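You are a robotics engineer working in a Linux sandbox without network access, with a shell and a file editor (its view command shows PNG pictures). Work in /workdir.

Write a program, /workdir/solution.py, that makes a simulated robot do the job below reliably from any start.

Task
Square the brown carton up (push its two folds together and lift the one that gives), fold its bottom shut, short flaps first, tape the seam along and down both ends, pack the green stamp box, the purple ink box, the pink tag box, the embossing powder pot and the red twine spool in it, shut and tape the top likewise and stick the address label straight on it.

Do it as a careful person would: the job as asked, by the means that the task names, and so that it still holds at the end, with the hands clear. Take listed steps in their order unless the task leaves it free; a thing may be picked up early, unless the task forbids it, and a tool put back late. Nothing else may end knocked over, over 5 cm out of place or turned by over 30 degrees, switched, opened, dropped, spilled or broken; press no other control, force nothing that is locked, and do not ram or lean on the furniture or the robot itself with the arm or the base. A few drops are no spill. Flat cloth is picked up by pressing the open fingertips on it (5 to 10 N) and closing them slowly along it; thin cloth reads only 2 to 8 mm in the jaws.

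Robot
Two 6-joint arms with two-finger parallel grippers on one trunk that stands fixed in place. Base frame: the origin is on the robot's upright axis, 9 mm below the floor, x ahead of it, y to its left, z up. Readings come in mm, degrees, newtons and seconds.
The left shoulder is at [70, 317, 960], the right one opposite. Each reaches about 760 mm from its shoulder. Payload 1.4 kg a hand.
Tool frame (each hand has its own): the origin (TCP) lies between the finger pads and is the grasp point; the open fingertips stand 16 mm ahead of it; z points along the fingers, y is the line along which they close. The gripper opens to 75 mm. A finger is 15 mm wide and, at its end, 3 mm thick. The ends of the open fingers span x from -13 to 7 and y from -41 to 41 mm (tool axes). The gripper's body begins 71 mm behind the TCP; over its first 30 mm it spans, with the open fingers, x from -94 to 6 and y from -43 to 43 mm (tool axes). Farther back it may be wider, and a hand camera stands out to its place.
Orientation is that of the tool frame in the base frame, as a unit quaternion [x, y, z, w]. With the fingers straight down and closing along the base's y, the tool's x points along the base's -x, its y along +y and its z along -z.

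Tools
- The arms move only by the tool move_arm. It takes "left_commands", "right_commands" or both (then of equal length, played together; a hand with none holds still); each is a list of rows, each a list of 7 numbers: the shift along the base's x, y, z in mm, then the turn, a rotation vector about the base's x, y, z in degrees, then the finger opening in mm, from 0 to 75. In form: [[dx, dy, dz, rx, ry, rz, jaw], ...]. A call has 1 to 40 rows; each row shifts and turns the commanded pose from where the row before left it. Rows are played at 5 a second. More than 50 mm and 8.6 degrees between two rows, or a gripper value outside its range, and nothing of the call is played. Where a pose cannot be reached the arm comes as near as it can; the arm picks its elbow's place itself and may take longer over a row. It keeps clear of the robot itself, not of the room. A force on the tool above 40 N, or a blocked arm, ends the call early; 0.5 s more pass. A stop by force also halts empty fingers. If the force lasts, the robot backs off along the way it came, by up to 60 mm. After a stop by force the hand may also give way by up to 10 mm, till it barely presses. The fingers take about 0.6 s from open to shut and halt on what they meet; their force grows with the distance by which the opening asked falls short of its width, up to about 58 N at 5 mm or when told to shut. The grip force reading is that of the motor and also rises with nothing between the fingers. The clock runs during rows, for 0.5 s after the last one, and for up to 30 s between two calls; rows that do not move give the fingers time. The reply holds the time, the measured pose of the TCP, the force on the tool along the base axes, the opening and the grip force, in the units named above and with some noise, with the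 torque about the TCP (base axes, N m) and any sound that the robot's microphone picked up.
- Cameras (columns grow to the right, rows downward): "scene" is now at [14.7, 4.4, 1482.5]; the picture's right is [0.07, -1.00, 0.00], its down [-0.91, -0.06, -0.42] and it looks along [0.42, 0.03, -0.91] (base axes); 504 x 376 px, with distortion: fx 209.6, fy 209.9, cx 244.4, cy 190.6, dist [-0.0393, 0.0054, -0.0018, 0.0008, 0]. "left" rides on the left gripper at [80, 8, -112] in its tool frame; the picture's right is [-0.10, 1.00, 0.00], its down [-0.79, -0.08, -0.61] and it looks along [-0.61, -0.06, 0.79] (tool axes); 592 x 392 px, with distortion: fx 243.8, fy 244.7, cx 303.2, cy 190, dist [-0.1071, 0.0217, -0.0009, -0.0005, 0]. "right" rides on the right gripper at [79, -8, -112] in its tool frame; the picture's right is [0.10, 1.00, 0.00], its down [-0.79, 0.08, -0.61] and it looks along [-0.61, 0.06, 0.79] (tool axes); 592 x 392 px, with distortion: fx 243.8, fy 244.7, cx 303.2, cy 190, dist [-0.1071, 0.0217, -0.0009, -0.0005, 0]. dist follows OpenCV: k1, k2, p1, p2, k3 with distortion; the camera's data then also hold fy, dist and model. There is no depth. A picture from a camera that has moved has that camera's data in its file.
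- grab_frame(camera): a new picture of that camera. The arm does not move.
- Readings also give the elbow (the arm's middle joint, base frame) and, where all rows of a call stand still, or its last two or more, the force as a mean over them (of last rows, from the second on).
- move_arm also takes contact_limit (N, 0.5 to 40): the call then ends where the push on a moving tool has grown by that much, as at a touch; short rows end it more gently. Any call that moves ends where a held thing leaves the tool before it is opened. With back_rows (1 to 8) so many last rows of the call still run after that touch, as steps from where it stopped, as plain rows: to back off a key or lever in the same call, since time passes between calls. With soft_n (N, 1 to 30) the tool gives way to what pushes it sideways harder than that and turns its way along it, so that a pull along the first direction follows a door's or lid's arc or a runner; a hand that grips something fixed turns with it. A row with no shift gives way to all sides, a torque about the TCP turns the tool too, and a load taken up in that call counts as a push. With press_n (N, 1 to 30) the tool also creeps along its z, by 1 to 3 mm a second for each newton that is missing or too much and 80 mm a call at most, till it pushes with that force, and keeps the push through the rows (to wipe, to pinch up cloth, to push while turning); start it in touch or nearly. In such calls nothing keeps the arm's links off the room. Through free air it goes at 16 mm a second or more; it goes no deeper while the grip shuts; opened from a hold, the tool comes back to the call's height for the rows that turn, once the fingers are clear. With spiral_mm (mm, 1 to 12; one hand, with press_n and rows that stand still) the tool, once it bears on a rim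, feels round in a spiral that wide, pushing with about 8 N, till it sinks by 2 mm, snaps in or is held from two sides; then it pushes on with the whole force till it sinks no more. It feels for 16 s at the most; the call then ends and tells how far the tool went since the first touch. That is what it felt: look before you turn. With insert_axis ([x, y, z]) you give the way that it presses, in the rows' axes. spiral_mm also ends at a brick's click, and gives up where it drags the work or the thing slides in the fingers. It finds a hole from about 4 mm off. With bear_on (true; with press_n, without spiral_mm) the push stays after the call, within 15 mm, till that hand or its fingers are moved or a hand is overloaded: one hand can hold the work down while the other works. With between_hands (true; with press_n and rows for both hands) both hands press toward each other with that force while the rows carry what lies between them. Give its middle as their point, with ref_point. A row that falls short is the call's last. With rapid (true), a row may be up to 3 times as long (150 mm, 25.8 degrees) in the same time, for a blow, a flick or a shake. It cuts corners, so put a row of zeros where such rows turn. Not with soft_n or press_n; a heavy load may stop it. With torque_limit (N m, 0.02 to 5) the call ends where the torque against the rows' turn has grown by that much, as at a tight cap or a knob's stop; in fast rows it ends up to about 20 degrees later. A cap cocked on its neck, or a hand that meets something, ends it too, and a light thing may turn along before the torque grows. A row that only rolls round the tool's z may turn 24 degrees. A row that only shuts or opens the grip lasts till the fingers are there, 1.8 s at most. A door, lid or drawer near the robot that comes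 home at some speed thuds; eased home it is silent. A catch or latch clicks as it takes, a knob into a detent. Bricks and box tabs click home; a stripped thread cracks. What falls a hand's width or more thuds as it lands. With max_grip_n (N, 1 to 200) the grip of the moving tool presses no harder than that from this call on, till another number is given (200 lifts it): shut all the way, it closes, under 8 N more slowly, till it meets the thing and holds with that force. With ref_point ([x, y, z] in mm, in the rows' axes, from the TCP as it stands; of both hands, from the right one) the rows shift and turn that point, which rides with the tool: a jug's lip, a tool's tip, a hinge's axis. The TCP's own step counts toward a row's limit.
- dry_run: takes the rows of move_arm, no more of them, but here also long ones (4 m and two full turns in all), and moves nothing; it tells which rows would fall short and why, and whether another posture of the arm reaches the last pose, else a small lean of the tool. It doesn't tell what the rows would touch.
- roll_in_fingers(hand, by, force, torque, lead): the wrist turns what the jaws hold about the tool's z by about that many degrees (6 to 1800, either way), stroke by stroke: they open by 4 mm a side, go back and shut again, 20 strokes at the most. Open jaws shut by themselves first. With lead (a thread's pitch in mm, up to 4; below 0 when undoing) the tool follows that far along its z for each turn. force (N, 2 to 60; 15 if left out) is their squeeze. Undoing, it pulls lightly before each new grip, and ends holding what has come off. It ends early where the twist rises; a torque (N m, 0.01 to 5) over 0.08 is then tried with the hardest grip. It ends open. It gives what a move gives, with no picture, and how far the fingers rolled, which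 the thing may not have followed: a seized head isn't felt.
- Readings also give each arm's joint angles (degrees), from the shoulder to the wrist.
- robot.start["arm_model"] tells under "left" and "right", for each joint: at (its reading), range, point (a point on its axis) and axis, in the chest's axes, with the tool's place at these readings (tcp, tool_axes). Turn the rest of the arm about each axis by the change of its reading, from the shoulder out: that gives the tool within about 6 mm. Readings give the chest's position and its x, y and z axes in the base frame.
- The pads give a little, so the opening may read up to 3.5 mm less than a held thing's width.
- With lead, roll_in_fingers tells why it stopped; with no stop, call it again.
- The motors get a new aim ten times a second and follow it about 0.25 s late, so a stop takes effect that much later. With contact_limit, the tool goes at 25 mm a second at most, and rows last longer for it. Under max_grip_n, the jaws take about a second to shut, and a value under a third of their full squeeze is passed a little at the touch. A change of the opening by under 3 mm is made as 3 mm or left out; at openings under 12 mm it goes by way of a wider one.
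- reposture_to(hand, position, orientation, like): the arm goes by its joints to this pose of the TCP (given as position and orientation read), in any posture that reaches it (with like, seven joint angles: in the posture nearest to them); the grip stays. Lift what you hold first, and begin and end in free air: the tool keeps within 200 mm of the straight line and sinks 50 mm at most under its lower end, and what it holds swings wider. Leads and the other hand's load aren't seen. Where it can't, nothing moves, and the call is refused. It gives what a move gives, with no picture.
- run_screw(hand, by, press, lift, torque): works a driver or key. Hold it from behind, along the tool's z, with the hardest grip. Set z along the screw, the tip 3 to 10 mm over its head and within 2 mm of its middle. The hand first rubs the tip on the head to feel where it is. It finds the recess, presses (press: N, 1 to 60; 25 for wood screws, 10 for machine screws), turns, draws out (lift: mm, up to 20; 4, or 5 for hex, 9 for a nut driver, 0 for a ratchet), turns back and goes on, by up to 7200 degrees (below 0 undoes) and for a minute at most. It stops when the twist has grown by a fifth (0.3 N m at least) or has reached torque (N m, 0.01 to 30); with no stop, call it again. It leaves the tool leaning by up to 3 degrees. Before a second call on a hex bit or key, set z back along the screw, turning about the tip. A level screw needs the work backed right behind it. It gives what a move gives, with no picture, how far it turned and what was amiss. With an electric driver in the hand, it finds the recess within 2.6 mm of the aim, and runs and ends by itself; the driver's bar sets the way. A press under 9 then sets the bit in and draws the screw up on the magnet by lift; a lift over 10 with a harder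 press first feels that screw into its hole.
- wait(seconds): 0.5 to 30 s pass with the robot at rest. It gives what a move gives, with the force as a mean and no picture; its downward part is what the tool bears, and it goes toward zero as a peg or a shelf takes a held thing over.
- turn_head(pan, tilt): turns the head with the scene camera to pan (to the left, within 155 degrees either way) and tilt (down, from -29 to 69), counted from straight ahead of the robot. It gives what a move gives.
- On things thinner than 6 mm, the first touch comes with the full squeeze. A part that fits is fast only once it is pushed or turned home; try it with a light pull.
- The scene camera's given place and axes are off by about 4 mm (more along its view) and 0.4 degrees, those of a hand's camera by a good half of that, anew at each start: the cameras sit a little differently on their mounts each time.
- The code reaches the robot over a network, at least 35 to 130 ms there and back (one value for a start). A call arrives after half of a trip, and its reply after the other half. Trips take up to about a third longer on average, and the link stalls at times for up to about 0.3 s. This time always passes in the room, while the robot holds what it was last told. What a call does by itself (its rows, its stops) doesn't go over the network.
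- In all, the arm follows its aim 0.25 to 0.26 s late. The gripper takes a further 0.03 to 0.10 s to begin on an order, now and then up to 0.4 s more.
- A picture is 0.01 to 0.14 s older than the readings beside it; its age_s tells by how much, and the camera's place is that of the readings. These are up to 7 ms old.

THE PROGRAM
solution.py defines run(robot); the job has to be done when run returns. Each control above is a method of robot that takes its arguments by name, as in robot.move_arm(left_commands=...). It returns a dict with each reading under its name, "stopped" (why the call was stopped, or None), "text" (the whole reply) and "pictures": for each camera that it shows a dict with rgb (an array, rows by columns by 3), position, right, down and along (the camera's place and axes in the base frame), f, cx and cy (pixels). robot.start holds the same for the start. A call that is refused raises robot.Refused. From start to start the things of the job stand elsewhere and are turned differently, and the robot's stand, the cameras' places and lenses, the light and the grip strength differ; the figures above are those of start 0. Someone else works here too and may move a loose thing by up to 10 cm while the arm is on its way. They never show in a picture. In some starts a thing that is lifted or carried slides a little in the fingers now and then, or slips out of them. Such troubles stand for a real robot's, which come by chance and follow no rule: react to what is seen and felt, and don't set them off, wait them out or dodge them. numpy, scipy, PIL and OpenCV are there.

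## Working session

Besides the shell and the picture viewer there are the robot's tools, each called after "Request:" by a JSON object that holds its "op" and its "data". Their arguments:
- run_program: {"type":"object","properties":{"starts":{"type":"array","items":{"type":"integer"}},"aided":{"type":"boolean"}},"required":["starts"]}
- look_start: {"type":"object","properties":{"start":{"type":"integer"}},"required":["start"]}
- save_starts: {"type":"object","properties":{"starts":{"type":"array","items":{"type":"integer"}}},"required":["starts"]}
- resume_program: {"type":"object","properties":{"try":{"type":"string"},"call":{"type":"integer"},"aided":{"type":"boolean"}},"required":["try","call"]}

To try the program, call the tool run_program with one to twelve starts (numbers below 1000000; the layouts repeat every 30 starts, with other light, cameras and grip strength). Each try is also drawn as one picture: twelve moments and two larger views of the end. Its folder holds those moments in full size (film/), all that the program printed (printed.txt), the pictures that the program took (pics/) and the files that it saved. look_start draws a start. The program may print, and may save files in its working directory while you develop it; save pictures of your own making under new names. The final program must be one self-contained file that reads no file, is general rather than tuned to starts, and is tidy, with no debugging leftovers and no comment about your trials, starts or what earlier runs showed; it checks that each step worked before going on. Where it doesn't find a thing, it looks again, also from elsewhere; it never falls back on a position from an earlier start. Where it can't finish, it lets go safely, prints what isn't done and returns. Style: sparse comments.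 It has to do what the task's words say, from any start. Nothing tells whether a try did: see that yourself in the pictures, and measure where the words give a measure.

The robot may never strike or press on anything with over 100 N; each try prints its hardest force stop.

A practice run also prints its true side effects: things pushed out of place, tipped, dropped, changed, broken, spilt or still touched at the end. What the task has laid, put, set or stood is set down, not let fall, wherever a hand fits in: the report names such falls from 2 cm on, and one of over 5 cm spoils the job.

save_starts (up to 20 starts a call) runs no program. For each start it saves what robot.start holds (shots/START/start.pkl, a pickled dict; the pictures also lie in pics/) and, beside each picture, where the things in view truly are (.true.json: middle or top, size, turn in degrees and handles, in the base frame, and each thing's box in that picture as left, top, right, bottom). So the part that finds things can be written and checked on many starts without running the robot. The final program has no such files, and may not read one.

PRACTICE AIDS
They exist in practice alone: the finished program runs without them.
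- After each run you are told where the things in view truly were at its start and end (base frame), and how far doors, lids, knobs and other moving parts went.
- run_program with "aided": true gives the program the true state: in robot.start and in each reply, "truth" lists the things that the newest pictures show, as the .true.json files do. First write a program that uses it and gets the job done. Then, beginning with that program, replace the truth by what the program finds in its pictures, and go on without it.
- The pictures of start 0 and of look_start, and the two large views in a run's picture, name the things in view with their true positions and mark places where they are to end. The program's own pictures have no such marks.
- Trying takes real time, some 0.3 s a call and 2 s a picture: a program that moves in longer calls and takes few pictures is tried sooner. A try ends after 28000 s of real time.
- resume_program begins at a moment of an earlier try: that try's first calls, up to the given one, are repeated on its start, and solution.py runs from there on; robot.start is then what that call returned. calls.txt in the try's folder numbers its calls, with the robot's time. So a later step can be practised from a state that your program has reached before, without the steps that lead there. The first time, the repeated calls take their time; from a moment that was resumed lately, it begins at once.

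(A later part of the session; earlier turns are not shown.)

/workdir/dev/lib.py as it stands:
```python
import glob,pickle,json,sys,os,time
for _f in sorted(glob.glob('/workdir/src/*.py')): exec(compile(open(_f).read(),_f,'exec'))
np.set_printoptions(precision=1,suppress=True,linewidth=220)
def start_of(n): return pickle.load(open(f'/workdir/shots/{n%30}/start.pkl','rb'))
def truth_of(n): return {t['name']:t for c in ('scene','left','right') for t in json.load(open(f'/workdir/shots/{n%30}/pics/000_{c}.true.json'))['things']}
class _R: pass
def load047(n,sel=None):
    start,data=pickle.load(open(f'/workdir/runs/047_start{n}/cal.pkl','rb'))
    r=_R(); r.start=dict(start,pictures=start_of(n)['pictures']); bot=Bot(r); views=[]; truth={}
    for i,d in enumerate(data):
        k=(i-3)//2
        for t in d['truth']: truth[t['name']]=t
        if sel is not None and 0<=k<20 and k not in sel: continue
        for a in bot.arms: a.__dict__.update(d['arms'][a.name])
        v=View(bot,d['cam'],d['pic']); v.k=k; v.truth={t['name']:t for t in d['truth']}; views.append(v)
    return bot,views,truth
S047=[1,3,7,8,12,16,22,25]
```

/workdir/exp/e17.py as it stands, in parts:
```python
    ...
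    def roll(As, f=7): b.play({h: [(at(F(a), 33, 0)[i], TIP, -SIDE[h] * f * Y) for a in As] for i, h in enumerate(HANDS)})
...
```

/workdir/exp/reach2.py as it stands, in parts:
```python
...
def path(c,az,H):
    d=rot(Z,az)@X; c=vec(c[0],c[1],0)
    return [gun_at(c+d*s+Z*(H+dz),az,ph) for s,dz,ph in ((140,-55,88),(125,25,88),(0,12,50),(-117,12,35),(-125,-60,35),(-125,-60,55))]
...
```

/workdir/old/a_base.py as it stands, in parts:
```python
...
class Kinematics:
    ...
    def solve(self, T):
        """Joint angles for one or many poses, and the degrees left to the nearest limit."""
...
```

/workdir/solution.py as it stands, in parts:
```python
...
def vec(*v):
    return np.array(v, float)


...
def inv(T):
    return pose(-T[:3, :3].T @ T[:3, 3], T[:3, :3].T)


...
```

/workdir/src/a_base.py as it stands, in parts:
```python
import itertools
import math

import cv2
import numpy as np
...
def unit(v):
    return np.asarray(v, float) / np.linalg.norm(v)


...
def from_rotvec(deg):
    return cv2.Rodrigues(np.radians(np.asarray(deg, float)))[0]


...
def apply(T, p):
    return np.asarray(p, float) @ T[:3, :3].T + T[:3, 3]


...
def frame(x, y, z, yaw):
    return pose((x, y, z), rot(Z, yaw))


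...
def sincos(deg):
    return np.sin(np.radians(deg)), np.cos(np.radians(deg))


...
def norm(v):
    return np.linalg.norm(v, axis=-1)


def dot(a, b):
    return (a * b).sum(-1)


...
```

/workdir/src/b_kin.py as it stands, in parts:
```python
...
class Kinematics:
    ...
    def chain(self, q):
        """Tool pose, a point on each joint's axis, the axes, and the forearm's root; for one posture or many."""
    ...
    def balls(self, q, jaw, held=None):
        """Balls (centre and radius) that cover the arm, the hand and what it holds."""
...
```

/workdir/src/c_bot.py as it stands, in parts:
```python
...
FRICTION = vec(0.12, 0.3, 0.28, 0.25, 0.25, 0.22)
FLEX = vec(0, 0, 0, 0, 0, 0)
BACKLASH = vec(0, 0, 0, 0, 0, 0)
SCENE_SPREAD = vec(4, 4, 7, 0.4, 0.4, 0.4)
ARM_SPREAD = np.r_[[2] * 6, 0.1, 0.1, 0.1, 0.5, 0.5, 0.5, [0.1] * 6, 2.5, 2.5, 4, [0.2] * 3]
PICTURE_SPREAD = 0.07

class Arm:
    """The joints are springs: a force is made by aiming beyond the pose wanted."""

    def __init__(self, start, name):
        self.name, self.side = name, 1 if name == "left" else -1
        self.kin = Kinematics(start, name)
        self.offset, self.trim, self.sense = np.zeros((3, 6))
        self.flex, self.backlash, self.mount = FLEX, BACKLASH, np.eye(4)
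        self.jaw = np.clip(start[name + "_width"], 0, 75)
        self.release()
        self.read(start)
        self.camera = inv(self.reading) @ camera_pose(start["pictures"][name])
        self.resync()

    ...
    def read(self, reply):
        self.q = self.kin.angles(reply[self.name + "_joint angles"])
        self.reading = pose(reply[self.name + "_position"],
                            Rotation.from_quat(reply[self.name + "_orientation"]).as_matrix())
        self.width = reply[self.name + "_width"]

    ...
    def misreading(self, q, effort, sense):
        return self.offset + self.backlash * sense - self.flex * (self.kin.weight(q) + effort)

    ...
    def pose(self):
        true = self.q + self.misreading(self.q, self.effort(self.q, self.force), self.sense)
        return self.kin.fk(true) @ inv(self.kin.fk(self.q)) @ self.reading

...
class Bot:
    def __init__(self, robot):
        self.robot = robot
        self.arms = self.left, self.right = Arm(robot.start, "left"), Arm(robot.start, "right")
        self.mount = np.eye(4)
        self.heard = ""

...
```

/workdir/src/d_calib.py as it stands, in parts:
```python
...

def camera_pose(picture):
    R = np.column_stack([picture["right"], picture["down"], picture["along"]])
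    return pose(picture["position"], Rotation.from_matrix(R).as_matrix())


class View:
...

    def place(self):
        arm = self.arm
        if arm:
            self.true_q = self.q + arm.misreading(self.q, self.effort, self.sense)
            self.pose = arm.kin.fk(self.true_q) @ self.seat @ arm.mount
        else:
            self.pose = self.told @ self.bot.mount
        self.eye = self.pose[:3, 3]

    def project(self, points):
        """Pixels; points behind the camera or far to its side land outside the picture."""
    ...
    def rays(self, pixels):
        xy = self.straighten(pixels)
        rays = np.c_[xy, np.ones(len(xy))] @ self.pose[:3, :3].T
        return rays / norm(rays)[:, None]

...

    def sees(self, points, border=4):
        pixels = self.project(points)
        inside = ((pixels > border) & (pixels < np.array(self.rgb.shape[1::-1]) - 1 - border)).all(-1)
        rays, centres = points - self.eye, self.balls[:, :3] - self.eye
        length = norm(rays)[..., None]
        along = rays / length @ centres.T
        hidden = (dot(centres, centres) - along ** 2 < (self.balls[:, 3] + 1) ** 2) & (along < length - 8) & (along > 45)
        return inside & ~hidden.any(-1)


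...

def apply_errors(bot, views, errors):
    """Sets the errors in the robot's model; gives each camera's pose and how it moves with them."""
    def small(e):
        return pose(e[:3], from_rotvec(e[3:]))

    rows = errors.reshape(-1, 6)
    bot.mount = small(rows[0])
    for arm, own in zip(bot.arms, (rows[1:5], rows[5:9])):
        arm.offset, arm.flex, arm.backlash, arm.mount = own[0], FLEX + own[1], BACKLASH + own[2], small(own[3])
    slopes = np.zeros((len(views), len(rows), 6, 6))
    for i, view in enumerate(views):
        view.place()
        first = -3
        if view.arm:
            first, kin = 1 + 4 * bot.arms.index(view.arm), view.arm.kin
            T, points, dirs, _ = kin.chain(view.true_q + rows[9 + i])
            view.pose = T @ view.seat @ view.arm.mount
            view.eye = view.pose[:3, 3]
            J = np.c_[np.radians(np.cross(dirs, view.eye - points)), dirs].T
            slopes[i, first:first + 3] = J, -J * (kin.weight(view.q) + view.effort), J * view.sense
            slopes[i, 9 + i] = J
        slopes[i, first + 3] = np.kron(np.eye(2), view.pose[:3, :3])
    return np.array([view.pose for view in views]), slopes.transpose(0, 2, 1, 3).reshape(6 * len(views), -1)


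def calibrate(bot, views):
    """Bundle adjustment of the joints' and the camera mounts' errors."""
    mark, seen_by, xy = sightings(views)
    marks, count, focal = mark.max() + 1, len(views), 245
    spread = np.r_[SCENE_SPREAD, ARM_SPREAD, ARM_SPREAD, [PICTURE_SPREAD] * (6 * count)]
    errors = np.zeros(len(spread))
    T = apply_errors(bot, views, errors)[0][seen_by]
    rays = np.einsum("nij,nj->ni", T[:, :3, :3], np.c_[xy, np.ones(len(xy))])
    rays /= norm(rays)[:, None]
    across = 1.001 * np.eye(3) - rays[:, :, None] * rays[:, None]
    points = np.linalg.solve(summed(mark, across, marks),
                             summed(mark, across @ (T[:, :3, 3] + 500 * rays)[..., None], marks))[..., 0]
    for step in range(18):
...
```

View /workdir/v/m.png

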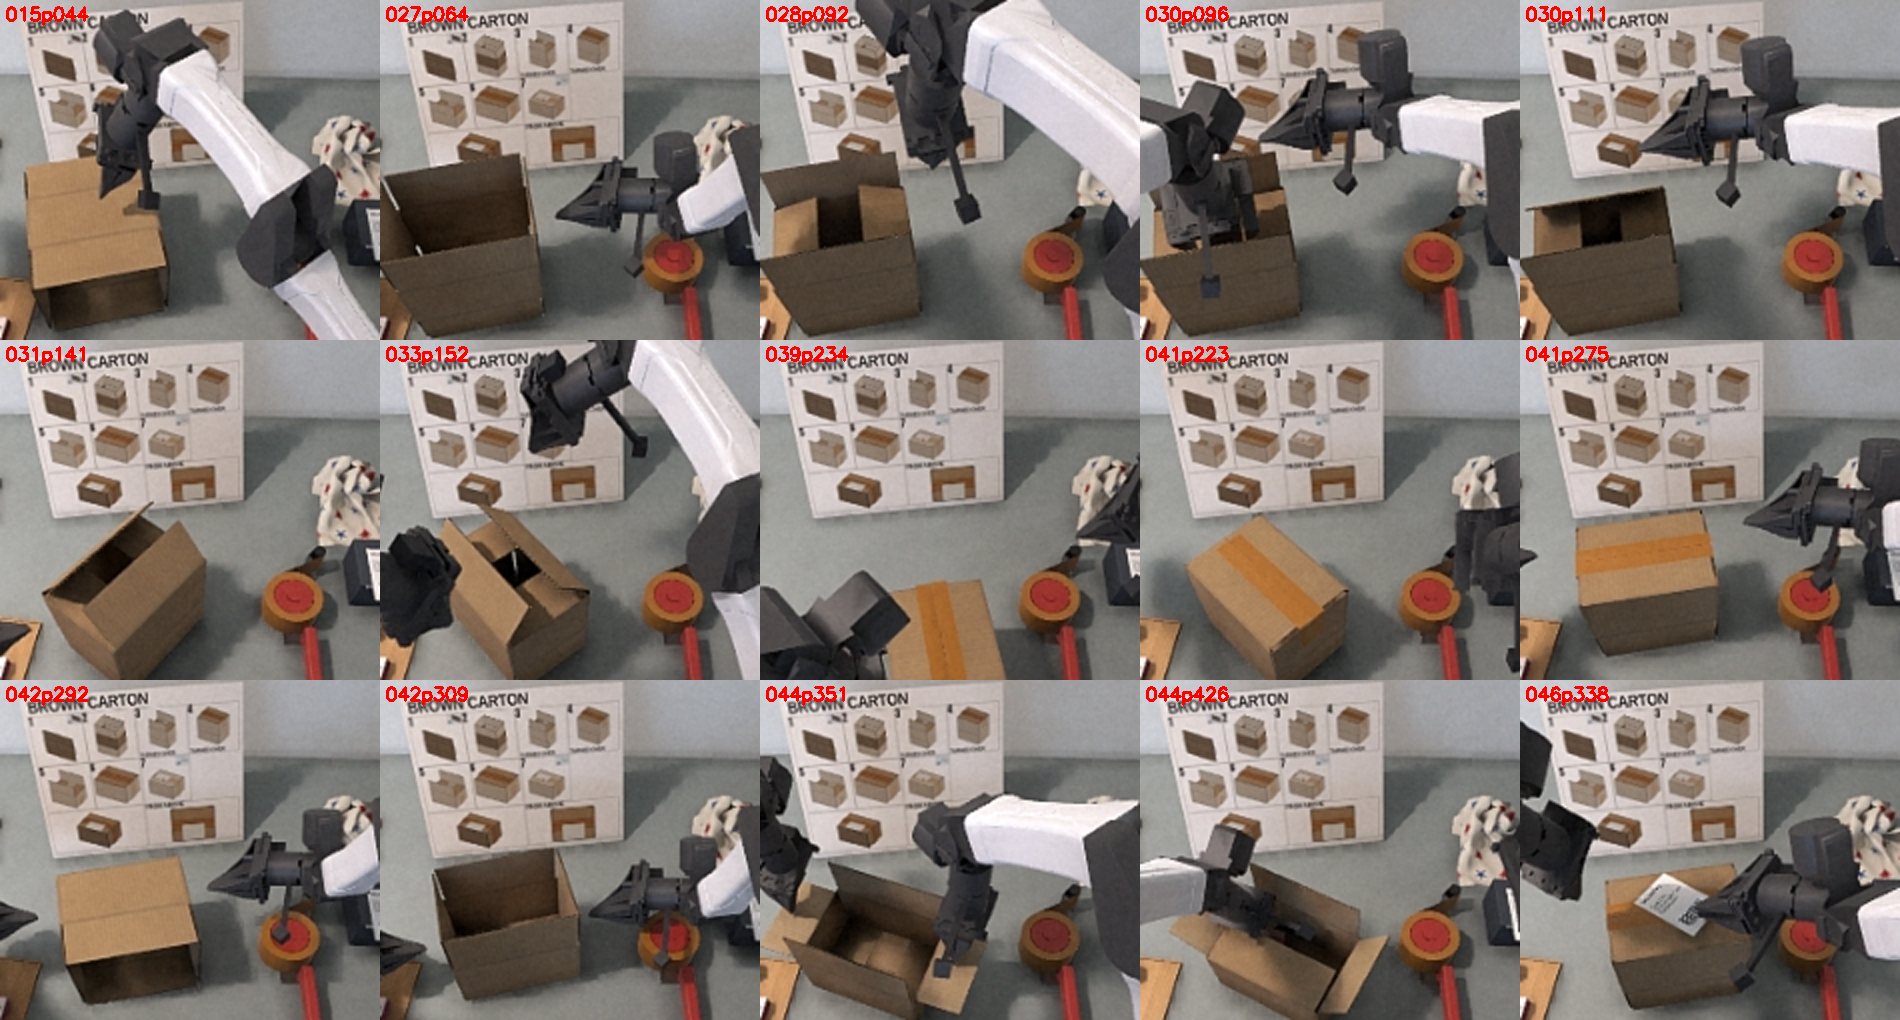

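```bash
cd /workdir && python3 - <<'EOF'
p='/workdir/src/c_bot.py'; s=open(p).read()
s=s.replace("FLEX = vec(0, 0, 0, 0, 0, 0)","FLEX = vec(0.03, 0.035, 0.025, 0.31, 0.7, 0.3)").replace("BACKLASH = vec(0, 0, 0, 0, 0, 0)","BACKLASH = -vec(0.12, 0.02, 0, 0.01, 0.02, 0.01)")
a=s.index("SCENE_SPREAD"); b=s.index("\n\nclass Arm"); s=s[:a]+s[b:]
s=s.replace("self.flex, self.backlash, self.mount = FLEX, BACKLASH, np.eye(4)","self.mount = np.eye(4)").replace("self.backlash * sense - self.flex *","BACKLASH * sense - FLEX *")
open(p,'w').write(s)
p='/workdir/src/d_calib.py'; s=open(p).read()
a=s.index("def apply_errors"); b=s.index("def calibrate")
s=s[:a]+'''def apply_errors(bot, views, errors):
    """Sets the errors in the robot's model; gives each camera's pose and how it moves with them."""
    rows, owners = errors.reshape(-1, 6), (*bot.arms, bot)
    bot.left.offset, bot.right.offset = rows[3:5]
    for owner, error in zip(owners, rows):
        owner.mount = pose(error[:3], from_rotvec(error[3:]))
    slopes = np.zeros((len(views), len(rows), 6, 6))
    for i, view in enumerate(views):
        view.place(rows[5 + i])
        owner = owners.index(view.arm or bot)
        slopes[i, owner] = np.kron(np.eye(2), view.pose[:3, :3])
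        if view.arm:
            _, points, dirs, _ = view.arm.kin.chain(view.true_q)
            slopes[i, [3 + owner, 5 + i]] = np.c_[np.radians(np.cross(dirs, view.eye - points)), dirs].T
    return np.array([view.pose for view in views]), slopes.transpose(0, 2, 1, 3).reshape(6 * len(views), -1)


'''+s[b:]
s=s.replace("def place(self):","def place(self, scatter=0):").replace("self.effort, self.sense)\n","self.effort, self.sense) + scatter\n")
s=s.replace("spread = np.r_[SCENE_SPREAD, ARM_SPREAD, ARM_SPREAD, [PICTURE_SPREAD] * (6 * count)]","spread = np.r_[HAND_CAMERA_ERROR, HAND_CAMERA_ERROR, HEAD_CAMERA_ERROR, JOINT_ERROR, JOINT_ERROR, [0.06] * (6 * count)]")
s=s.replace("def camera_pose","HAND_CAMERA_ERROR = vec(2, 2, 3, 0.2, 0.2, 0.2)\nHEAD_CAMERA_ERROR = vec(3, 3, 5, 1, 1, 1)\nJOINT_ERROR = vec(1.5, 0.8, 0.5, 2.5, 1.5, 2.2)\n\n\ndef camera_pose")
open(p,'w').write(s)
EOF
cat >> dev/lib.py <<'EOF'
def cal047(n):
    bot,views,truth=load047(n); fn=f'/workdir/dev/cache/e{n}.pkl'
    if not os.path.exists(fn):
        global sightings
        _s=sightings; sightings=lambda v: pickle.load(open(f'/tmp/s{n}.pkl','rb'))
        pickle.dump(calibrate(bot,views),open(fn,'wb')); sightings=_s
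    r=pickle.load(open(fn,'rb')); apply_errors(bot,views,r[0]); bot.marks=r[3]
    return bot,views,truth
def crop(v,p,r,size=300,im=None):
    c=v.project(vec(*p)); h=r*v.K[0,0]/norm(vec(*p)-v.eye)*1.15; s=size/2/h
    M=np.array([[s,0,size/2-s*c[0]],[0,s,size/2-s*c[1]]])
    return cv2.warpAffine(np.ascontiguousarray(v.rgb[...,::-1]) if im is None else im,M,(size,size),flags=cv2.INTER_CUBIC),M
def mont(ims,cols,fn='/workdir/v/m.png'):
    ims=list(ims)+[0*ims[0]]*(-len(ims)%cols)
    cv2.imwrite(fn,np.vstack([np.hstack(ims[i:i+cols]) for i in range(0,len(ims),cols)]))
EOF
mkdir -p dev/cache; cat > dev/t5.py <<'EOF'
exec(open('/workdir/dev/lib.py').read())
ims=[]
for n in (1,7,12,22):
    bot,views,truth=cal047(n)
    for name,r,k in (('order goods board',170,2),('red tape gun',170,1),('label feeder',100,1)):
        p=vec(*truth[name]['centre'])
        vs=sorted([v for v in views if v.sees(p+0.6*r*np.array([X,-X,Y,-Y,0*X])).all()],key=lambda v:norm(v.eye-p))
        for v in ([views[0]] if name!='red tape gun' else [])+vs[:k]: ims.append(crop(v,p,r,310)[0])
mont(ims,6)
for k,t in truth.items():
    if 'carton' not in k: print(t)
EOF
OMP_NUM_THREADS=2 python3 dev/t5.py
```

```text
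{'name': 'green stamp box', 'centre': [511.0, 445.0, 770.0], 'size': [66.0, 46.0, 30.0], 'yaw': -84.0, 'tilt': 0, 'foot_top_z': [755.0, 785.0]}
{'name': 'purple ink box', 'centre': [423.0, 436.0, 768.0], 'size': [70.0, 38.0, 26.0], 'yaw': -84.0, 'tilt': 0, 'foot_top_z': [755.0, 781.0]}
{'name': 'pink tag box', 'centre': [334.0, 427.0, 766.0], 'size': [62.0, 42.0, 22.0], 'yaw': -84.0, 'tilt': 0, 'foot_top_z': [755.0, 777.0]}
{'name': 'embossing powder pot', 'centre': [477.0, 360.0, 774.0], 'size': [41.0, 41.0, 38.0], 'yaw': -84.0, 'tilt': 0, 'foot_top_z': [755.0, 793.0]}
{'name': 'red twine spool', 'centre': [383.0, 350.0, 775.0], 'size': [40.0, 40.0, 40.0], 'yaw': -84.0, 'tilt': 0, 'foot_top_z': [755.0, 795.0]}
{'name': 'address label', 'centre': [491.0, -367.0, 824.0], 'size': [76.0, 114.0, 0.0], 'yaw': -91.0, 'tilt': 0, 'foot_top_z': [824.0, 825.0]}
{'name': 'order goods board', 'centre': [423.0, 400.0, 754.0], 'size': [170.0, 280.0, 10.0], 'yaw': -84.0, 'tilt': 0, 'foot_top_z': [749.0, 759.0]}
{'name': 'label feeder', 'centre': [517.0, -368.0, 787.0], 'size': [120.0, 118.0, 75.0], 'yaw': -91.0, 'tilt': 0, 'foot_top_z': [749.0, 824.0]}
{'name': 'red tape gun', 'centre': [515.0, -185.0, 778.0], 'size': [307.0, 125.0, 58.0], 'yaw': 6.0, 'tilt': 0, 'foot_top_z': [749.0, 807.0], 'handles': [[424.0, -212.0, 778.0]]}
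```

View /workdir/v/m.png

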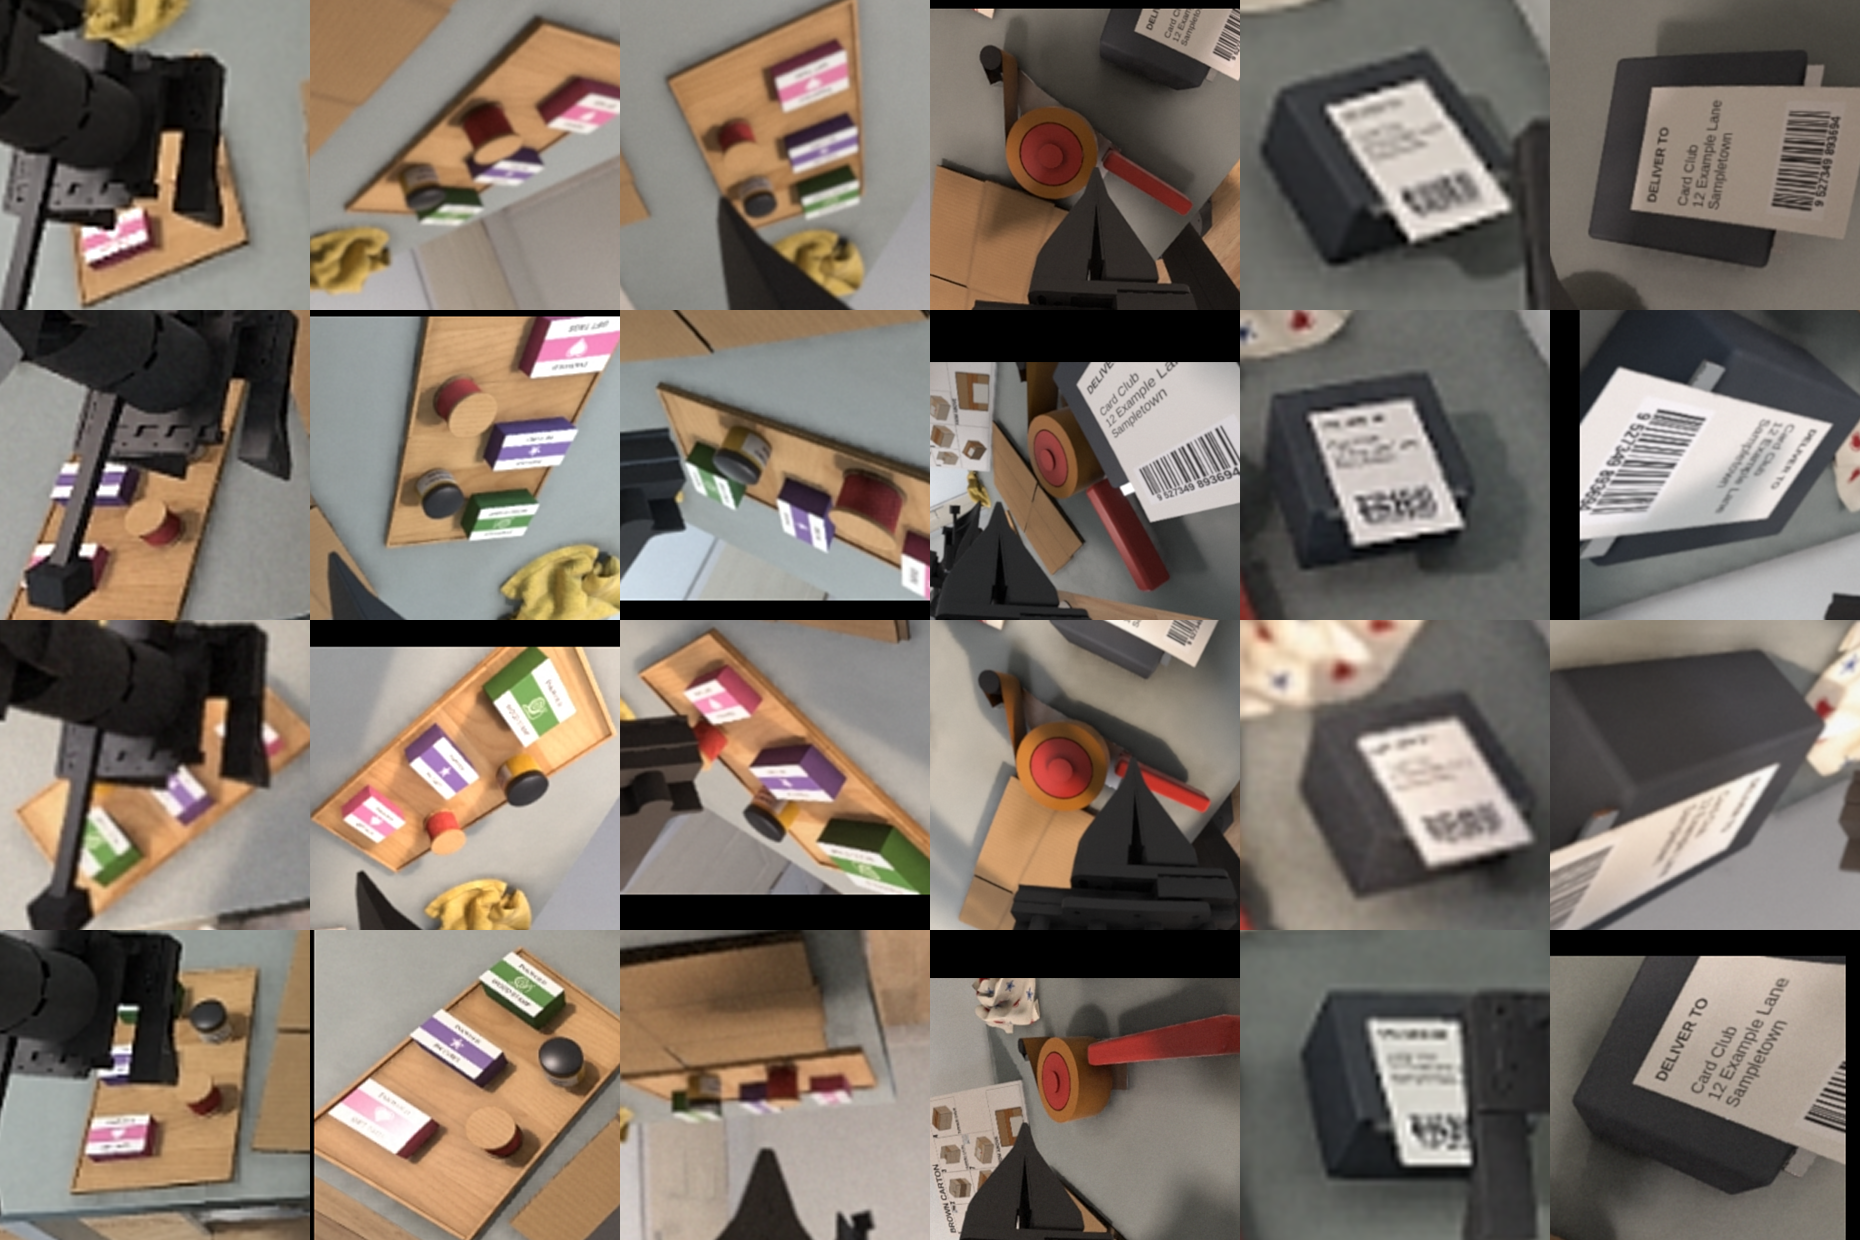

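```bash
cd /workdir && cat > dev/col.py <<'EOF'
exec(open('/workdir/dev/lib.py').read())
np.set_printoptions(precision=2)
def chroma(rgb):
    L=np.log(rgb.astype(np.float32)+4); return np.stack([L[...,0]-L[...,1],L[...,1]-L[...,2],L.mean(-1)],-1)
ST={}
for n in S047:
    bot,views,truth=cal047(n)
    def F(name): t=truth[name]; return frame(*t['centre'],t['yaw'])
    zt=truth['red tape gun']['foot_top_z'][0]; g=truth['red tape gun']; G=frame(*g['handles'][0],g['yaw'])
    grid=np.array([[x,y,zt] for x in range(360,720,15) for y in range(-400,500,15)],float)
    tab={}
    for v in views:
        C=chroma(cv2.GaussianBlur(v.rgb,(0,0),.6)); v.C=C
        ok=v.sees(grid); px=v.project(grid[ok]).round().astype(int); c=C[px[:,1],px[:,0]]
        c=c[(abs(c[:,0])<.2)&(abs(c[:,1])<.2)]
        v.tab=np.median(c,0) if len(c)>200 else None
        if v.tab is not None: tab.setdefault(v.arm.name if v.arm else 'scene',[]).append(v.tab)
    print(n,*[(k[0],np.median(t,0),np.std(t,0)) for k,t in tab.items()])
    for v in views:
        if v.tab is None: continue
        def side(name,r,dz): p=vec(*truth[name]['centre']); return [p+r*unit((v.eye-p)*(1,1,0))+dz*Z] if unit(v.eye-p)[2]<.85 else []
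        P={'carton':[vec(*truth['brown carton back wall']['centre'])+d for d in (0*X,20*X,20*Y)],'tray':apply(F('order goods board'),[[-55,110,1],[-55,-110,1]]),
           'handle':apply(G,[[0,0,18]]),'hub':apply(G,[[129,50,27]]),'roll':apply(G,[[129,73,25]]),
           'green':apply(F('green stamp box'),[[22,0,15]]),'purple':apply(F('purple ink box'),[[22,0,13]]),'pink':apply(F('pink tag box'),[[22,0,11]]),
           'lid':apply(F('embossing powder pot'),[[0,0,19]]),'pot':side('embossing powder pot',20,-5),'twine':side('red twine spool',18,-2),'flange':apply(F('red twine spool'),[[0,0,20]]),
           'label':apply(F('address label'),[[20,-8,0]]),'feeder':apply(F('label feeder'),[[48,0,37],[0,45,37]])}
        for nm,k in (('green stamp box','greenS'),('purple ink box','purpleS'),('pink tag box','pinkS')):
            e=apply(inv(F(nm)),v.eye); s=truth[nm]['size']
            if abs(unit(e)[0])>.5: P[k]=apply(F(nm),[[np.sign(e[0])*s[0]/2,0,0]])
        for k,p in P.items():
            for x in p:
                if v.sees(x[None]).all() and unit(v.eye-x)[2]>.55:
                    u=v.project(x).round().astype(int); ST.setdefault(k,[]).append(v.C[u[1],u[0]]-v.tab)
for k,c in ST.items():
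    c=np.array(c); h=np.degrees(np.arctan2(c[:,1],c[:,0]+c[:,1]/2)*1); h=np.degrees(np.arctan2(c[:,1]*.866,c[:,0]+c[:,1]/2)); s=np.hypot(c[:,1]*.866,c[:,0]+c[:,1]/2)
    print('%8s %3d'%(k,len(c)),'hue',np.percentile(h,[3,15,50,85,97]).round(),'sat',np.percentile(s,[3,15,50,85,97]),'lum',np.percentile(c[:,2],[3,50,97]))
EOF
OMP_NUM_THREADS=2 python3 dev/col.py | sed 's/array//g'
```

```text
1 ('s', ([-0.01,  0.05,  4.8 ], dtype=float32), ([0., 0., 0.], dtype=float32)) ('l', ([0.01, 0.05, 4.69], dtype=float32), ([0.  , 0.01, 0.15], dtype=float32)) ('r', ([0.06, 0.07, 4.82], dtype=float32), ([0.  , 0.  , 0.17], dtype=float32))
3 ('s', ([0.  , 0.02, 4.94], dtype=float32), ([0., 0., 0.], dtype=float32)) ('l', ([0.01, 0.01, 4.97], dtype=float32), ([0.  , 0.  , 0.07], dtype=float32)) ('r', ([-0.02,  0.01,  5.  ], dtype=float32), ([0.  , 0.  , 0.13], dtype=float32))
7 ('s', ([0.  , 0.03, 4.7 ], dtype=float32), ([0.  , 0.  , 0.02], dtype=float32)) ('l', ([-0.05,  0.  ,  4.64], dtype=float32), ([0.01, 0.  , 0.14], dtype=float32)) ('r', ([-0.01,  0.02,  4.8 ], dtype=float32), ([0.01, 0.01, 0.07], dtype=float32))
8 ('s', ([0.03, 0.04, 5.13], dtype=float32), ([0.  , 0.  , 0.01], dtype=float32)) ('l', ([0.04, 0.04, 5.21], dtype=float32), ([0.  , 0.  , 0.09], dtype=float32)) ('r', ([0.01, 0.05, 5.19], dtype=float32), ([0.  , 0.01, 0.12], dtype=float32))
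12 ('s', ([0.05, 0.05, 4.94], dtype=float32), ([0., 0., 0.], dtype=float32)) ('l', ([0.04, 0.04, 4.86], dtype=float32), ([0.01, 0.01, 0.16], dtype=float32)) ('r', ([0.03, 0.04, 4.98], dtype=float32), ([0.01, 0.01, 0.15], dtype=float32))
16 ('s', ([0.  , 0.02, 4.89], dtype=float32), ([0.  , 0.  , 0.01], dtype=float32)) ('l', ([-0.04, -0.03,  5.08], dtype=float32), ([0.01, 0.  , 0.09], dtype=float32)) ('r', ([-0.03, -0.03,  5.01], dtype=float32), ([0.01, 0.  , 0.1 ], dtype=float32))
22 ('s', ([-0.03,  0.05,  4.85], dtype=float32), ([0., 0., 0.], dtype=float32)) ('l', ([0.02, 0.07, 4.81], dtype=float32), ([0.01, 0.01, 0.13], dtype=float32)) ('r', ([0.04, 0.06, 4.83], dtype=float32), ([0. , 0. , 0.1], dtype=float32))
25 ('s', ([0.15, 0.12, 4.71], dtype=float32), ([0.  , 0.  , 0.01], dtype=float32)) ('l', ([0.08, 0.08, 4.73], dtype=float32), ([0.01, 0.01, 0.1 ], dtype=float32)) ('r', ([0.06, 0.08, 4.71], dtype=float32), ([0.01, 0.01, 0.17], dtype=float32))
  carton 561 hue [12. 32. 33. 34. 35.] sat [0.06 0.46 0.48 0.5  0.52] lum [-0.8  -0.14  0.23]
    tray 111 hue [-152.  -52.   19.   74.  102.] sat [0.03 0.06 0.17 0.48 0.74] lum [-1.62  0.19  0.56]
  handle 137 hue [-68.   1.   4.   7. 104.] sat [0.02 0.05 0.9  1.13 1.22] lum [-0.91 -0.43  0.09]
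     hub 159 hue [ 1.  2.  4. 35. 38.] sat [0.36 0.9  1.06 1.17 1.28] lum [-0.93 -0.52 -0.11]
    roll 173 hue [-121.    3.   33.   38.   58.] sat [0.01 0.04 0.91 1.09 1.15] lum [-0.81 -0.4   0.14]
    pink  53 hue [-68. -51. -30.  22.  31.] sat [0.06 0.17 0.34 0.5  0.56] lum [-0.47  0.21  0.58]
   label  73 hue [-140. -126.   -9.    6.   20.] sat [0.01 0.03 0.04 0.1  0.14] lum [-0.85  0.4   0.75]
  feeder 117 hue [-173. -138. -118.   49.  173.] sat [0.01 0.02 0.07 0.1  0.12] lum [-0.84 -0.43  0.61]
   green  63 hue [-59.  88.  94.  97. 109.] sat [0.01 0.1  0.3  0.44 0.55] lum [-0.57 -0.1   0.54]
  purple  65 hue [-125.  -88.  -86.  -21.   28.] sat [0.03 0.08 0.29 0.42 0.48] lum [-0.93 -0.02  0.64]
     lid  73 hue [-112.  -79.  -26.   30.   56.] sat [0.03 0.04 0.06 0.37 0.53] lum [-1.15 -0.88  0.27]
     pot  68 hue [10. 27. 39. 44. 47.] sat [0.11 0.31 0.73 1.15 1.31] lum [-1.42 -0.85  0.18]
   twine  52 hue [-4.  1. 12. 31. 33.] sat [0.47 0.55 0.9  1.12 1.16] lum [-1.41 -1.04  0.25]
  flange  64 hue [30. 32. 33. 34. 44.] sat [0.32 0.38 0.47 0.51 0.53] lum [-0.25  0.1   0.48]
   pinkS  34 hue [-92. -45. -26.  -8.  32.] sat [0.07 0.11 0.38 0.52 0.76] lum [-1.39  0.1   0.82]
  greenS  37 hue [ 37.  79.  88.  98. 103.] sat [0.06 0.25 0.47 0.63 0.71] lum [-1.27 -0.5   0.31]
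 purpleS  42 hue [-123.  -94.  -81.  -49.   33.] sat [0.06 0.14 0.3  0.44 0.5 ] lum [-0.87 -0.23  0.42]
```

```bash
cd /workdir && cat > src/e_fit.py <<'EOF'
# ---------------------------------------------------------------- fitting shapes to pictures

HUES = {"brown": (33, 17, 0.25), "amber": (37, 16, 0.72), "red": (2, 15, 0.6),
        "green": (95, 32, 0.2), "purple": (-87, 24, 0.2), "pink": (-35, 22, 0.2)}
CUBE = np.array(list(itertools.product((-1, 1), repeat=3)), float)
DRUM = np.array([(*sincos(a), z) for a in range(0, 360, 12) for z in (-1, 1)])


def ramp(x, width):
    return np.clip(0.5 + x / width, 0, 1)


def grid(*ranges):
    return np.array(list(itertools.product(*ranges)), float)


def lookup(image, pixels, method=cv2.INTER_LINEAR):
    flat = np.float32(pixels).reshape(len(pixels), -1, 2)
    return cv2.remap(image, flat, None, method, borderMode=cv2.BORDER_REPLICATE).reshape(pixels.shape[:-1] + image.shape[2:])


class Colours(dict):
    """How much each pixel of a picture looks like a named colour, or any of several, from 0 to 1."""

    def __init__(self, rgb):
        self.log = np.log(cv2.GaussianBlur(np.float32(rgb), (0, 0), 0.7) + 4)
        red, green, blue = np.moveaxis(self.log, -1, 0)
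        chroma, light = red - (green + blue) / 2 + 0.866j * (green - blue), self.log.mean(-1)
        grey = (abs(chroma - 0.05) < 0.25) & (light >= np.percentile(light, 40))
        if grey.any():
            chroma -= np.median(chroma[grey].real) + 1j * np.median(chroma[grey].imag)
            light -= np.median(light[grey])
        self.hue, self.strength, self.light = np.angle(chroma, deg=True), abs(chroma), light

    def __missing__(self, name):
        if " " in name:
            image = np.max([self[part] for part in name.split()], 0)
        elif name in HUES:
            hue, width, strength = HUES[name]
            image = ramp(width - abs(self.hue - hue), 10) * ramp(self.strength - strength, 0.2)
        else:
            image = ramp(0.27 - self.strength, 0.15) * ramp(self.light - 0.12 if name == "white" else -0.45 - self.light, 0.3)
        self[name] = np.float32(image)
        return self[name]


class Solid:
    def __init__(self, T, centre, size, colour="brown", form=CUBE):
        self.pose, self.half, self.colour, self.form = T @ pose(centre), vec(*size) / 2, colour, form
        self.corners = apply(self.pose, form * self.half)

    def entry(self, eye, points):
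        """How far along each line from the eye to a point the solid begins; infinite if it is missed."""
        back = np.linalg.inv(self.pose)
        half = self.half * (1 if self.form is CUBE else vec(0.85, 0.85, 1))
        origin, way = apply(back, eye), (points - eye) @ back[:3, :3].T + 1e-9
        near, far = ((-np.sign(way) * half - origin) / way).max(-1), ((np.sign(way) * half - origin) / way).min(-1)
        return np.where((near < far) & (far > 0), near, np.inf)

    def gap(self, balls):
        outside = abs(apply(np.linalg.inv(self.pose), balls[..., :3])) - self.half
        return norm(np.maximum(outside, 0)) + np.minimum(outside.max(-1), 0) - balls[..., 3]


class Outline:
    """Points on the visible edges of some solids, and the edges that a picture has across each of them."""

    def __init__(self, view, solids, reach, only=None):
        self.view = view
        corners, rows, first = np.vstack([solid.corners for solid in solids]), [], 0
        pixels = view.project(corners)
        for k, solid in enumerate(solids):
            hull = first + cv2.convexHull(np.float32(pixels[first:first + len(solid.corners)]), returnPoints=False)[:, 0]
            first += len(solid.corners)
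            for a, b in zip(hull, np.roll(hull, -1)) if solid.colour and only in (None, k) else ():
                n = round(norm(corners[a] - corners[b]) / np.clip(solid.half.max() / 10, 3, 7))
                rows += [(k, a, b, 2 * i + 1, 2 * n) for i in range(n)]
        owner, a, b, share, whole = np.array(rows, int).reshape(-1, 5).T
        edge = corners[b] - corners[a]
        points = corners[a] + edge * (share / whole)[:, None]
        outward = np.cross(edge, points - view.eye)
        outward /= norm(outward)[:, None]
        seen, inner = view.sees(points), np.zeros(len(points), bool)
        for k, solid in enumerate(solids):
            seen &= (owner == k) | (solid.entry(view.eye, points + 0.3 * outward) > 1)
            alike = np.array([other.colour == solid.colour for other in solids])[owner]
            inner |= alike & np.isfinite(solid.entry(view.eye, points + 6 * outward))
        self.ends, self.share = (a[seen], b[seen]), (share / whole)[seen, None]
        self.outward, self.inner, self.owner, self.points = outward[seen], inner[seen], owner[seen], points[seen]
        self.pixel = norm(self.points - view.eye) / view.K[0, 0]
        self.offsets = np.linspace(-1, 1, 81) * (reach + 3 * self.pixel[:, None])
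        self.strength = self.edges(solids, edge[seen] / norm(edge[seen])[:, None]) if seen.any() else self.offsets

    def edges(self, solids, along):
        view = self.view
        centre = view.project(self.points)[:, None]
        across, along = (view.project(self.points + way)[:, None] - centre for way in (self.outward, along))
        line = centre + self.offsets[..., None] * across
        across, along = across / norm(across)[..., None], along / norm(along)[..., None]
        steps = [side * lookup(view.colours.log, line + 0.7 * side * across + shift * along, cv2.INTER_CUBIC)
                 for side in (-1, 1) for shift in (-1.2, 0, 1.2)]
        contrast = norm(sum(steps)) / 3
        sharp = contrast * np.exp(lookup(view.colours.light, line))
        peak = np.pad((sharp[:, 1:-1] > sharp[:, :-2]) & (sharp[:, 1:-1] >= sharp[:, 2:]), ((0, 0), (1, 1)))
        likely = np.zeros(contrast.shape)
        for k in set(self.owner):
            own, image = self.owner == k, view.colours[solids[k].colour]
            likely[own] = lookup(image, (line - 2 * across)[own]) - lookup(image, (line + 2 * across)[own])
        likely = np.where(self.inner[:, None], 0.7 * (1 - abs(likely)), np.clip(1.5 * likely, 0.1, 1))
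        return peak * likely * contrast ** 2 / (contrast ** 2 + 0.1 ** 2)

    def shift(self, solids):
        corners = np.vstack([solid.corners for solid in solids])
        return dot((1 - self.share) * corners[self.ends[0]] + self.share * corners[self.ends[1]] - self.points, self.outward)

    def support(self, slack=1.5):
        return (self.strength * np.exp(-0.5 * (self.offsets / (slack + 0.6 * self.pixel[:, None])) ** 2)).max(1)


def refine(views, shape, guess, spread, slack=6):
    """The parameters near the guess with which the shape's edges lie on the pictures' edges."""
    guess, spread = vec(*guess), vec(*spread) + 1e-6
    values = guess.copy()
    for slacks in ((slack, slack, slack * 0.7, slack * 0.5), (slack * 0.5, slack * 0.35, slack * 0.25, 1), (1, 0.8, 0.8)):
        solids = shape(values)
        outlines = [Outline(view, solids, 2.5 * slacks[0]) for view in views]
        nudged = [shape(values + 0.1 * step) for step in np.eye(len(values))]
        slopes = 10 * np.array([np.concatenate([o.shift(moved) for o in outlines]) for moved in nudged]).T
        offsets, strength, pixel = (np.concatenate([getattr(o, name) for o in outlines]) for name in ("offsets", "strength", "pixel"))
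        change = 0 * values
        for wide in slacks:
            variance = wide ** 2 + (0.5 * pixel) ** 2
            pull = strength * np.exp(-0.5 * (offsets - (slopes @ change)[:, None]) ** 2 / variance[:, None])
            total = pull.sum(1)
            weighted = slopes.T * (0.2 * total / (total + 0.3) / variance)
            change = np.linalg.solve(weighted @ slopes + np.diag(spread ** -2),
                                     weighted @ (dot(pull, offsets) / (total + 1e-9)) + (guess - values) / spread ** 2)
        values = values + change
    return values


def agreement(views, solids):
    """The share of the solids' silhouette that the pictures confirm."""
    outlines = [Outline(view, solids, 4) for view in views]
    support = np.concatenate([o.support()[~o.inner] for o in outlines])
    return support.sum() / (len(support) + 10)


def search(views, spots, places, z):
    """Of places (x, y, yaw), the one near which spots (colour, weight, points) match the pictures best."""
    def scores(places):
        s, c = sincos(places[:, 2:])
        total = 0
        for (_, weight, p), images in zip(spots, maps):
            x, y = places[:, :1] + c * p[:, 0] - s * p[:, 1], places[:, 1:2] + s * p[:, 0] + c * p[:, 1]
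            points = np.stack([x, y, 0 * x + z + p[:, 2]], -1)
            total += weight * sum(lookup(image, view.project(points)).mean(1) for view, image in zip(views, images))
        return total

    maps = [[np.where(view.clear, view.colours[colour], np.float32(0.35)) for view in views] for colour, _, _ in spots]
    random = np.random.default_rng(0)
    for wide in (8, 5, 3, 2, 1, 0):
        total = np.concatenate([scores(part) for part in np.array_split(places, 1 + len(places) // 4000)])
        best = places[np.argsort(-total)[:12]]
        places = np.vstack([best, np.repeat(best, 20, 0) + random.normal(0, wide, (20 * len(best), 3))])
    return best[0]


EOF
python3 - <<'EOF'
p='/workdir/src/d_calib.py'; s=open(p).read()
s=s.replace("""    def sees(self""","""    @cached_property
    def colours(self):
        return Colours(self.rgb)

    @cached_property
    def clear(self):
        height, width = self.rgb.shape[:2]
        free = self.sees(self.eye + 1500 * self.rays(grid(range(2, height, 4), range(2, width, 4))[:, ::-1]))
        return cv2.resize(np.uint8(free).reshape(len(range(2, height, 4)), -1), (width, height)) > 0

    def sees(self""")
open(p,'w').write(s)
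p='/workdir/src/a_base.py'; s=open(p).read()
s=s.replace("import math\n","import math\nfrom functools import cached_property\n",1)
open(p,'w').write(s)
EOF
cat >> dev/lib.py <<'EOF'
def overlay(v,solids,p,r,size=450):
    im,M=crop(v,p,r,size); o=Outline(v,solids,4)
    if len(o.points):
      for u,i,s in zip(v.project(o.points)@M[:,:2].T+M[:,2],o.inner,o.support()):
        cv2.circle(im,tuple((u*16).astype(int)),16,(255,255,0) if i else (0,255,0) if s>.3 else (0,0,255),-1,cv2.LINE_AA,4)
    return im
EOF
cat > dev/t6.py <<'EOF'
exec(open('/workdir/dev/lib.py').read())
bot,views,truth=cal047(3)
t=truth['brown carton']; C=frame(*t['centre'],t['yaw'])
for k,t in truth.items():
    if 'carton' in k and 'centre' in t: print(k,apply(inv(C),t['centre']),apply(inv(C),t['pivot']) if 'pivot' in t else '',t.get('now'))
def ortho(v,T,xs,ys,z,s=2):
    g=np.stack(np.meshgrid(np.arange(*xs,1/s),np.arange(ys[1],ys[0],-1/s)),-1); P=apply(T,np.concatenate([g,z+0*g[...,:1]],-1))
    im=lookup(np.ascontiguousarray(v.rgb[...,::-1]),v.project(P),cv2.INTER_CUBIC)
    for x in range(-300,400,50):
        for y in range(-300,400,50): cv2.drawMarker(im,(int((x-xs[0])*s),int((ys[1]-y)*s)),(255,0,0) if x or y else (0,255,0),0,7)
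    return im
p=apply(C,(75,0,0)); vs=sorted([v for v in views if v.sees(p+100*np.array([X,-X,Y,-Y,0*X])).sum()>=4],key=lambda v:norm(v.eye-p)/unit(v.eye-p)[2])
g=truth['red tape gun']; G=frame(*g['handles'][0],g['yaw']); p=apply(G,(100,0,0))
gs=sorted([v for v in views if v.sees(p+100*np.array([G[:3,0],-G[:3,0],0*X])).sum()>=3],key=lambda v:norm(v.eye-p)/unit(v.eye-p)[2])
mont([ortho(v,C,(-125,275),(-150,150),10) for v in vs[:2]]+[ortho(v,G,(-100,300),(-150,150),25) for v in gs[:2]],2)
print([apply(inv(C),v.eye) for v in vs[:2]],[apply(inv(G),v.eye) for v in gs[:2]])
EOF
OMP_NUM_THREADS=2 python3 dev/t6.py
```

```text
brown carton [-0.  0.  0.]  None
brown carton back bottom flap [150.7 -88.5   9. ] [150.7 -50.    9. ] 0.0
brown carton left bottom flap [-30.1 -84.8   7. ] [-30.  -47.3   7. ] 0.0
brown carton back wall [149.8   0.4   9. ] [255.2  -0.1   7. ] 178.0
brown carton front bottom flap [  0.9 -89.    0. ] [ -0.1 -50.6   0. ] 0.0
brown carton left wall [-29.4   0.4   7. ] [45.5  0.1  8. ] 2.0
brown carton right bottom flap [180.5 -84.8   3. ] [180.5 -46.3   3. ] -0.0
brown carton right wall [180.2   0.2   3. ] [105.2   0.5   2. ] 2.0
brown carton back top flap [150.   88.6   9. ] [149.9  51.1   9. ] 0.0
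brown carton left top flap [-29.7  85.4   7. ] [-29.7  46.9   7. ] 0.0
brown carton front top flap [ 0.1 89.1  0. ] [ 0.1 50.6  0. ] 0.0
brown carton right top flap [179.9  85.2   3. ] [179.9  46.7   3. ] -0.0
[array([215.6,  37.2, 315.5]), array([159.6, -13.1, 414.2])] [array([ 86.6,  21.1, 248.5]), array([ 61.7, -26.4, 397.5])]
```

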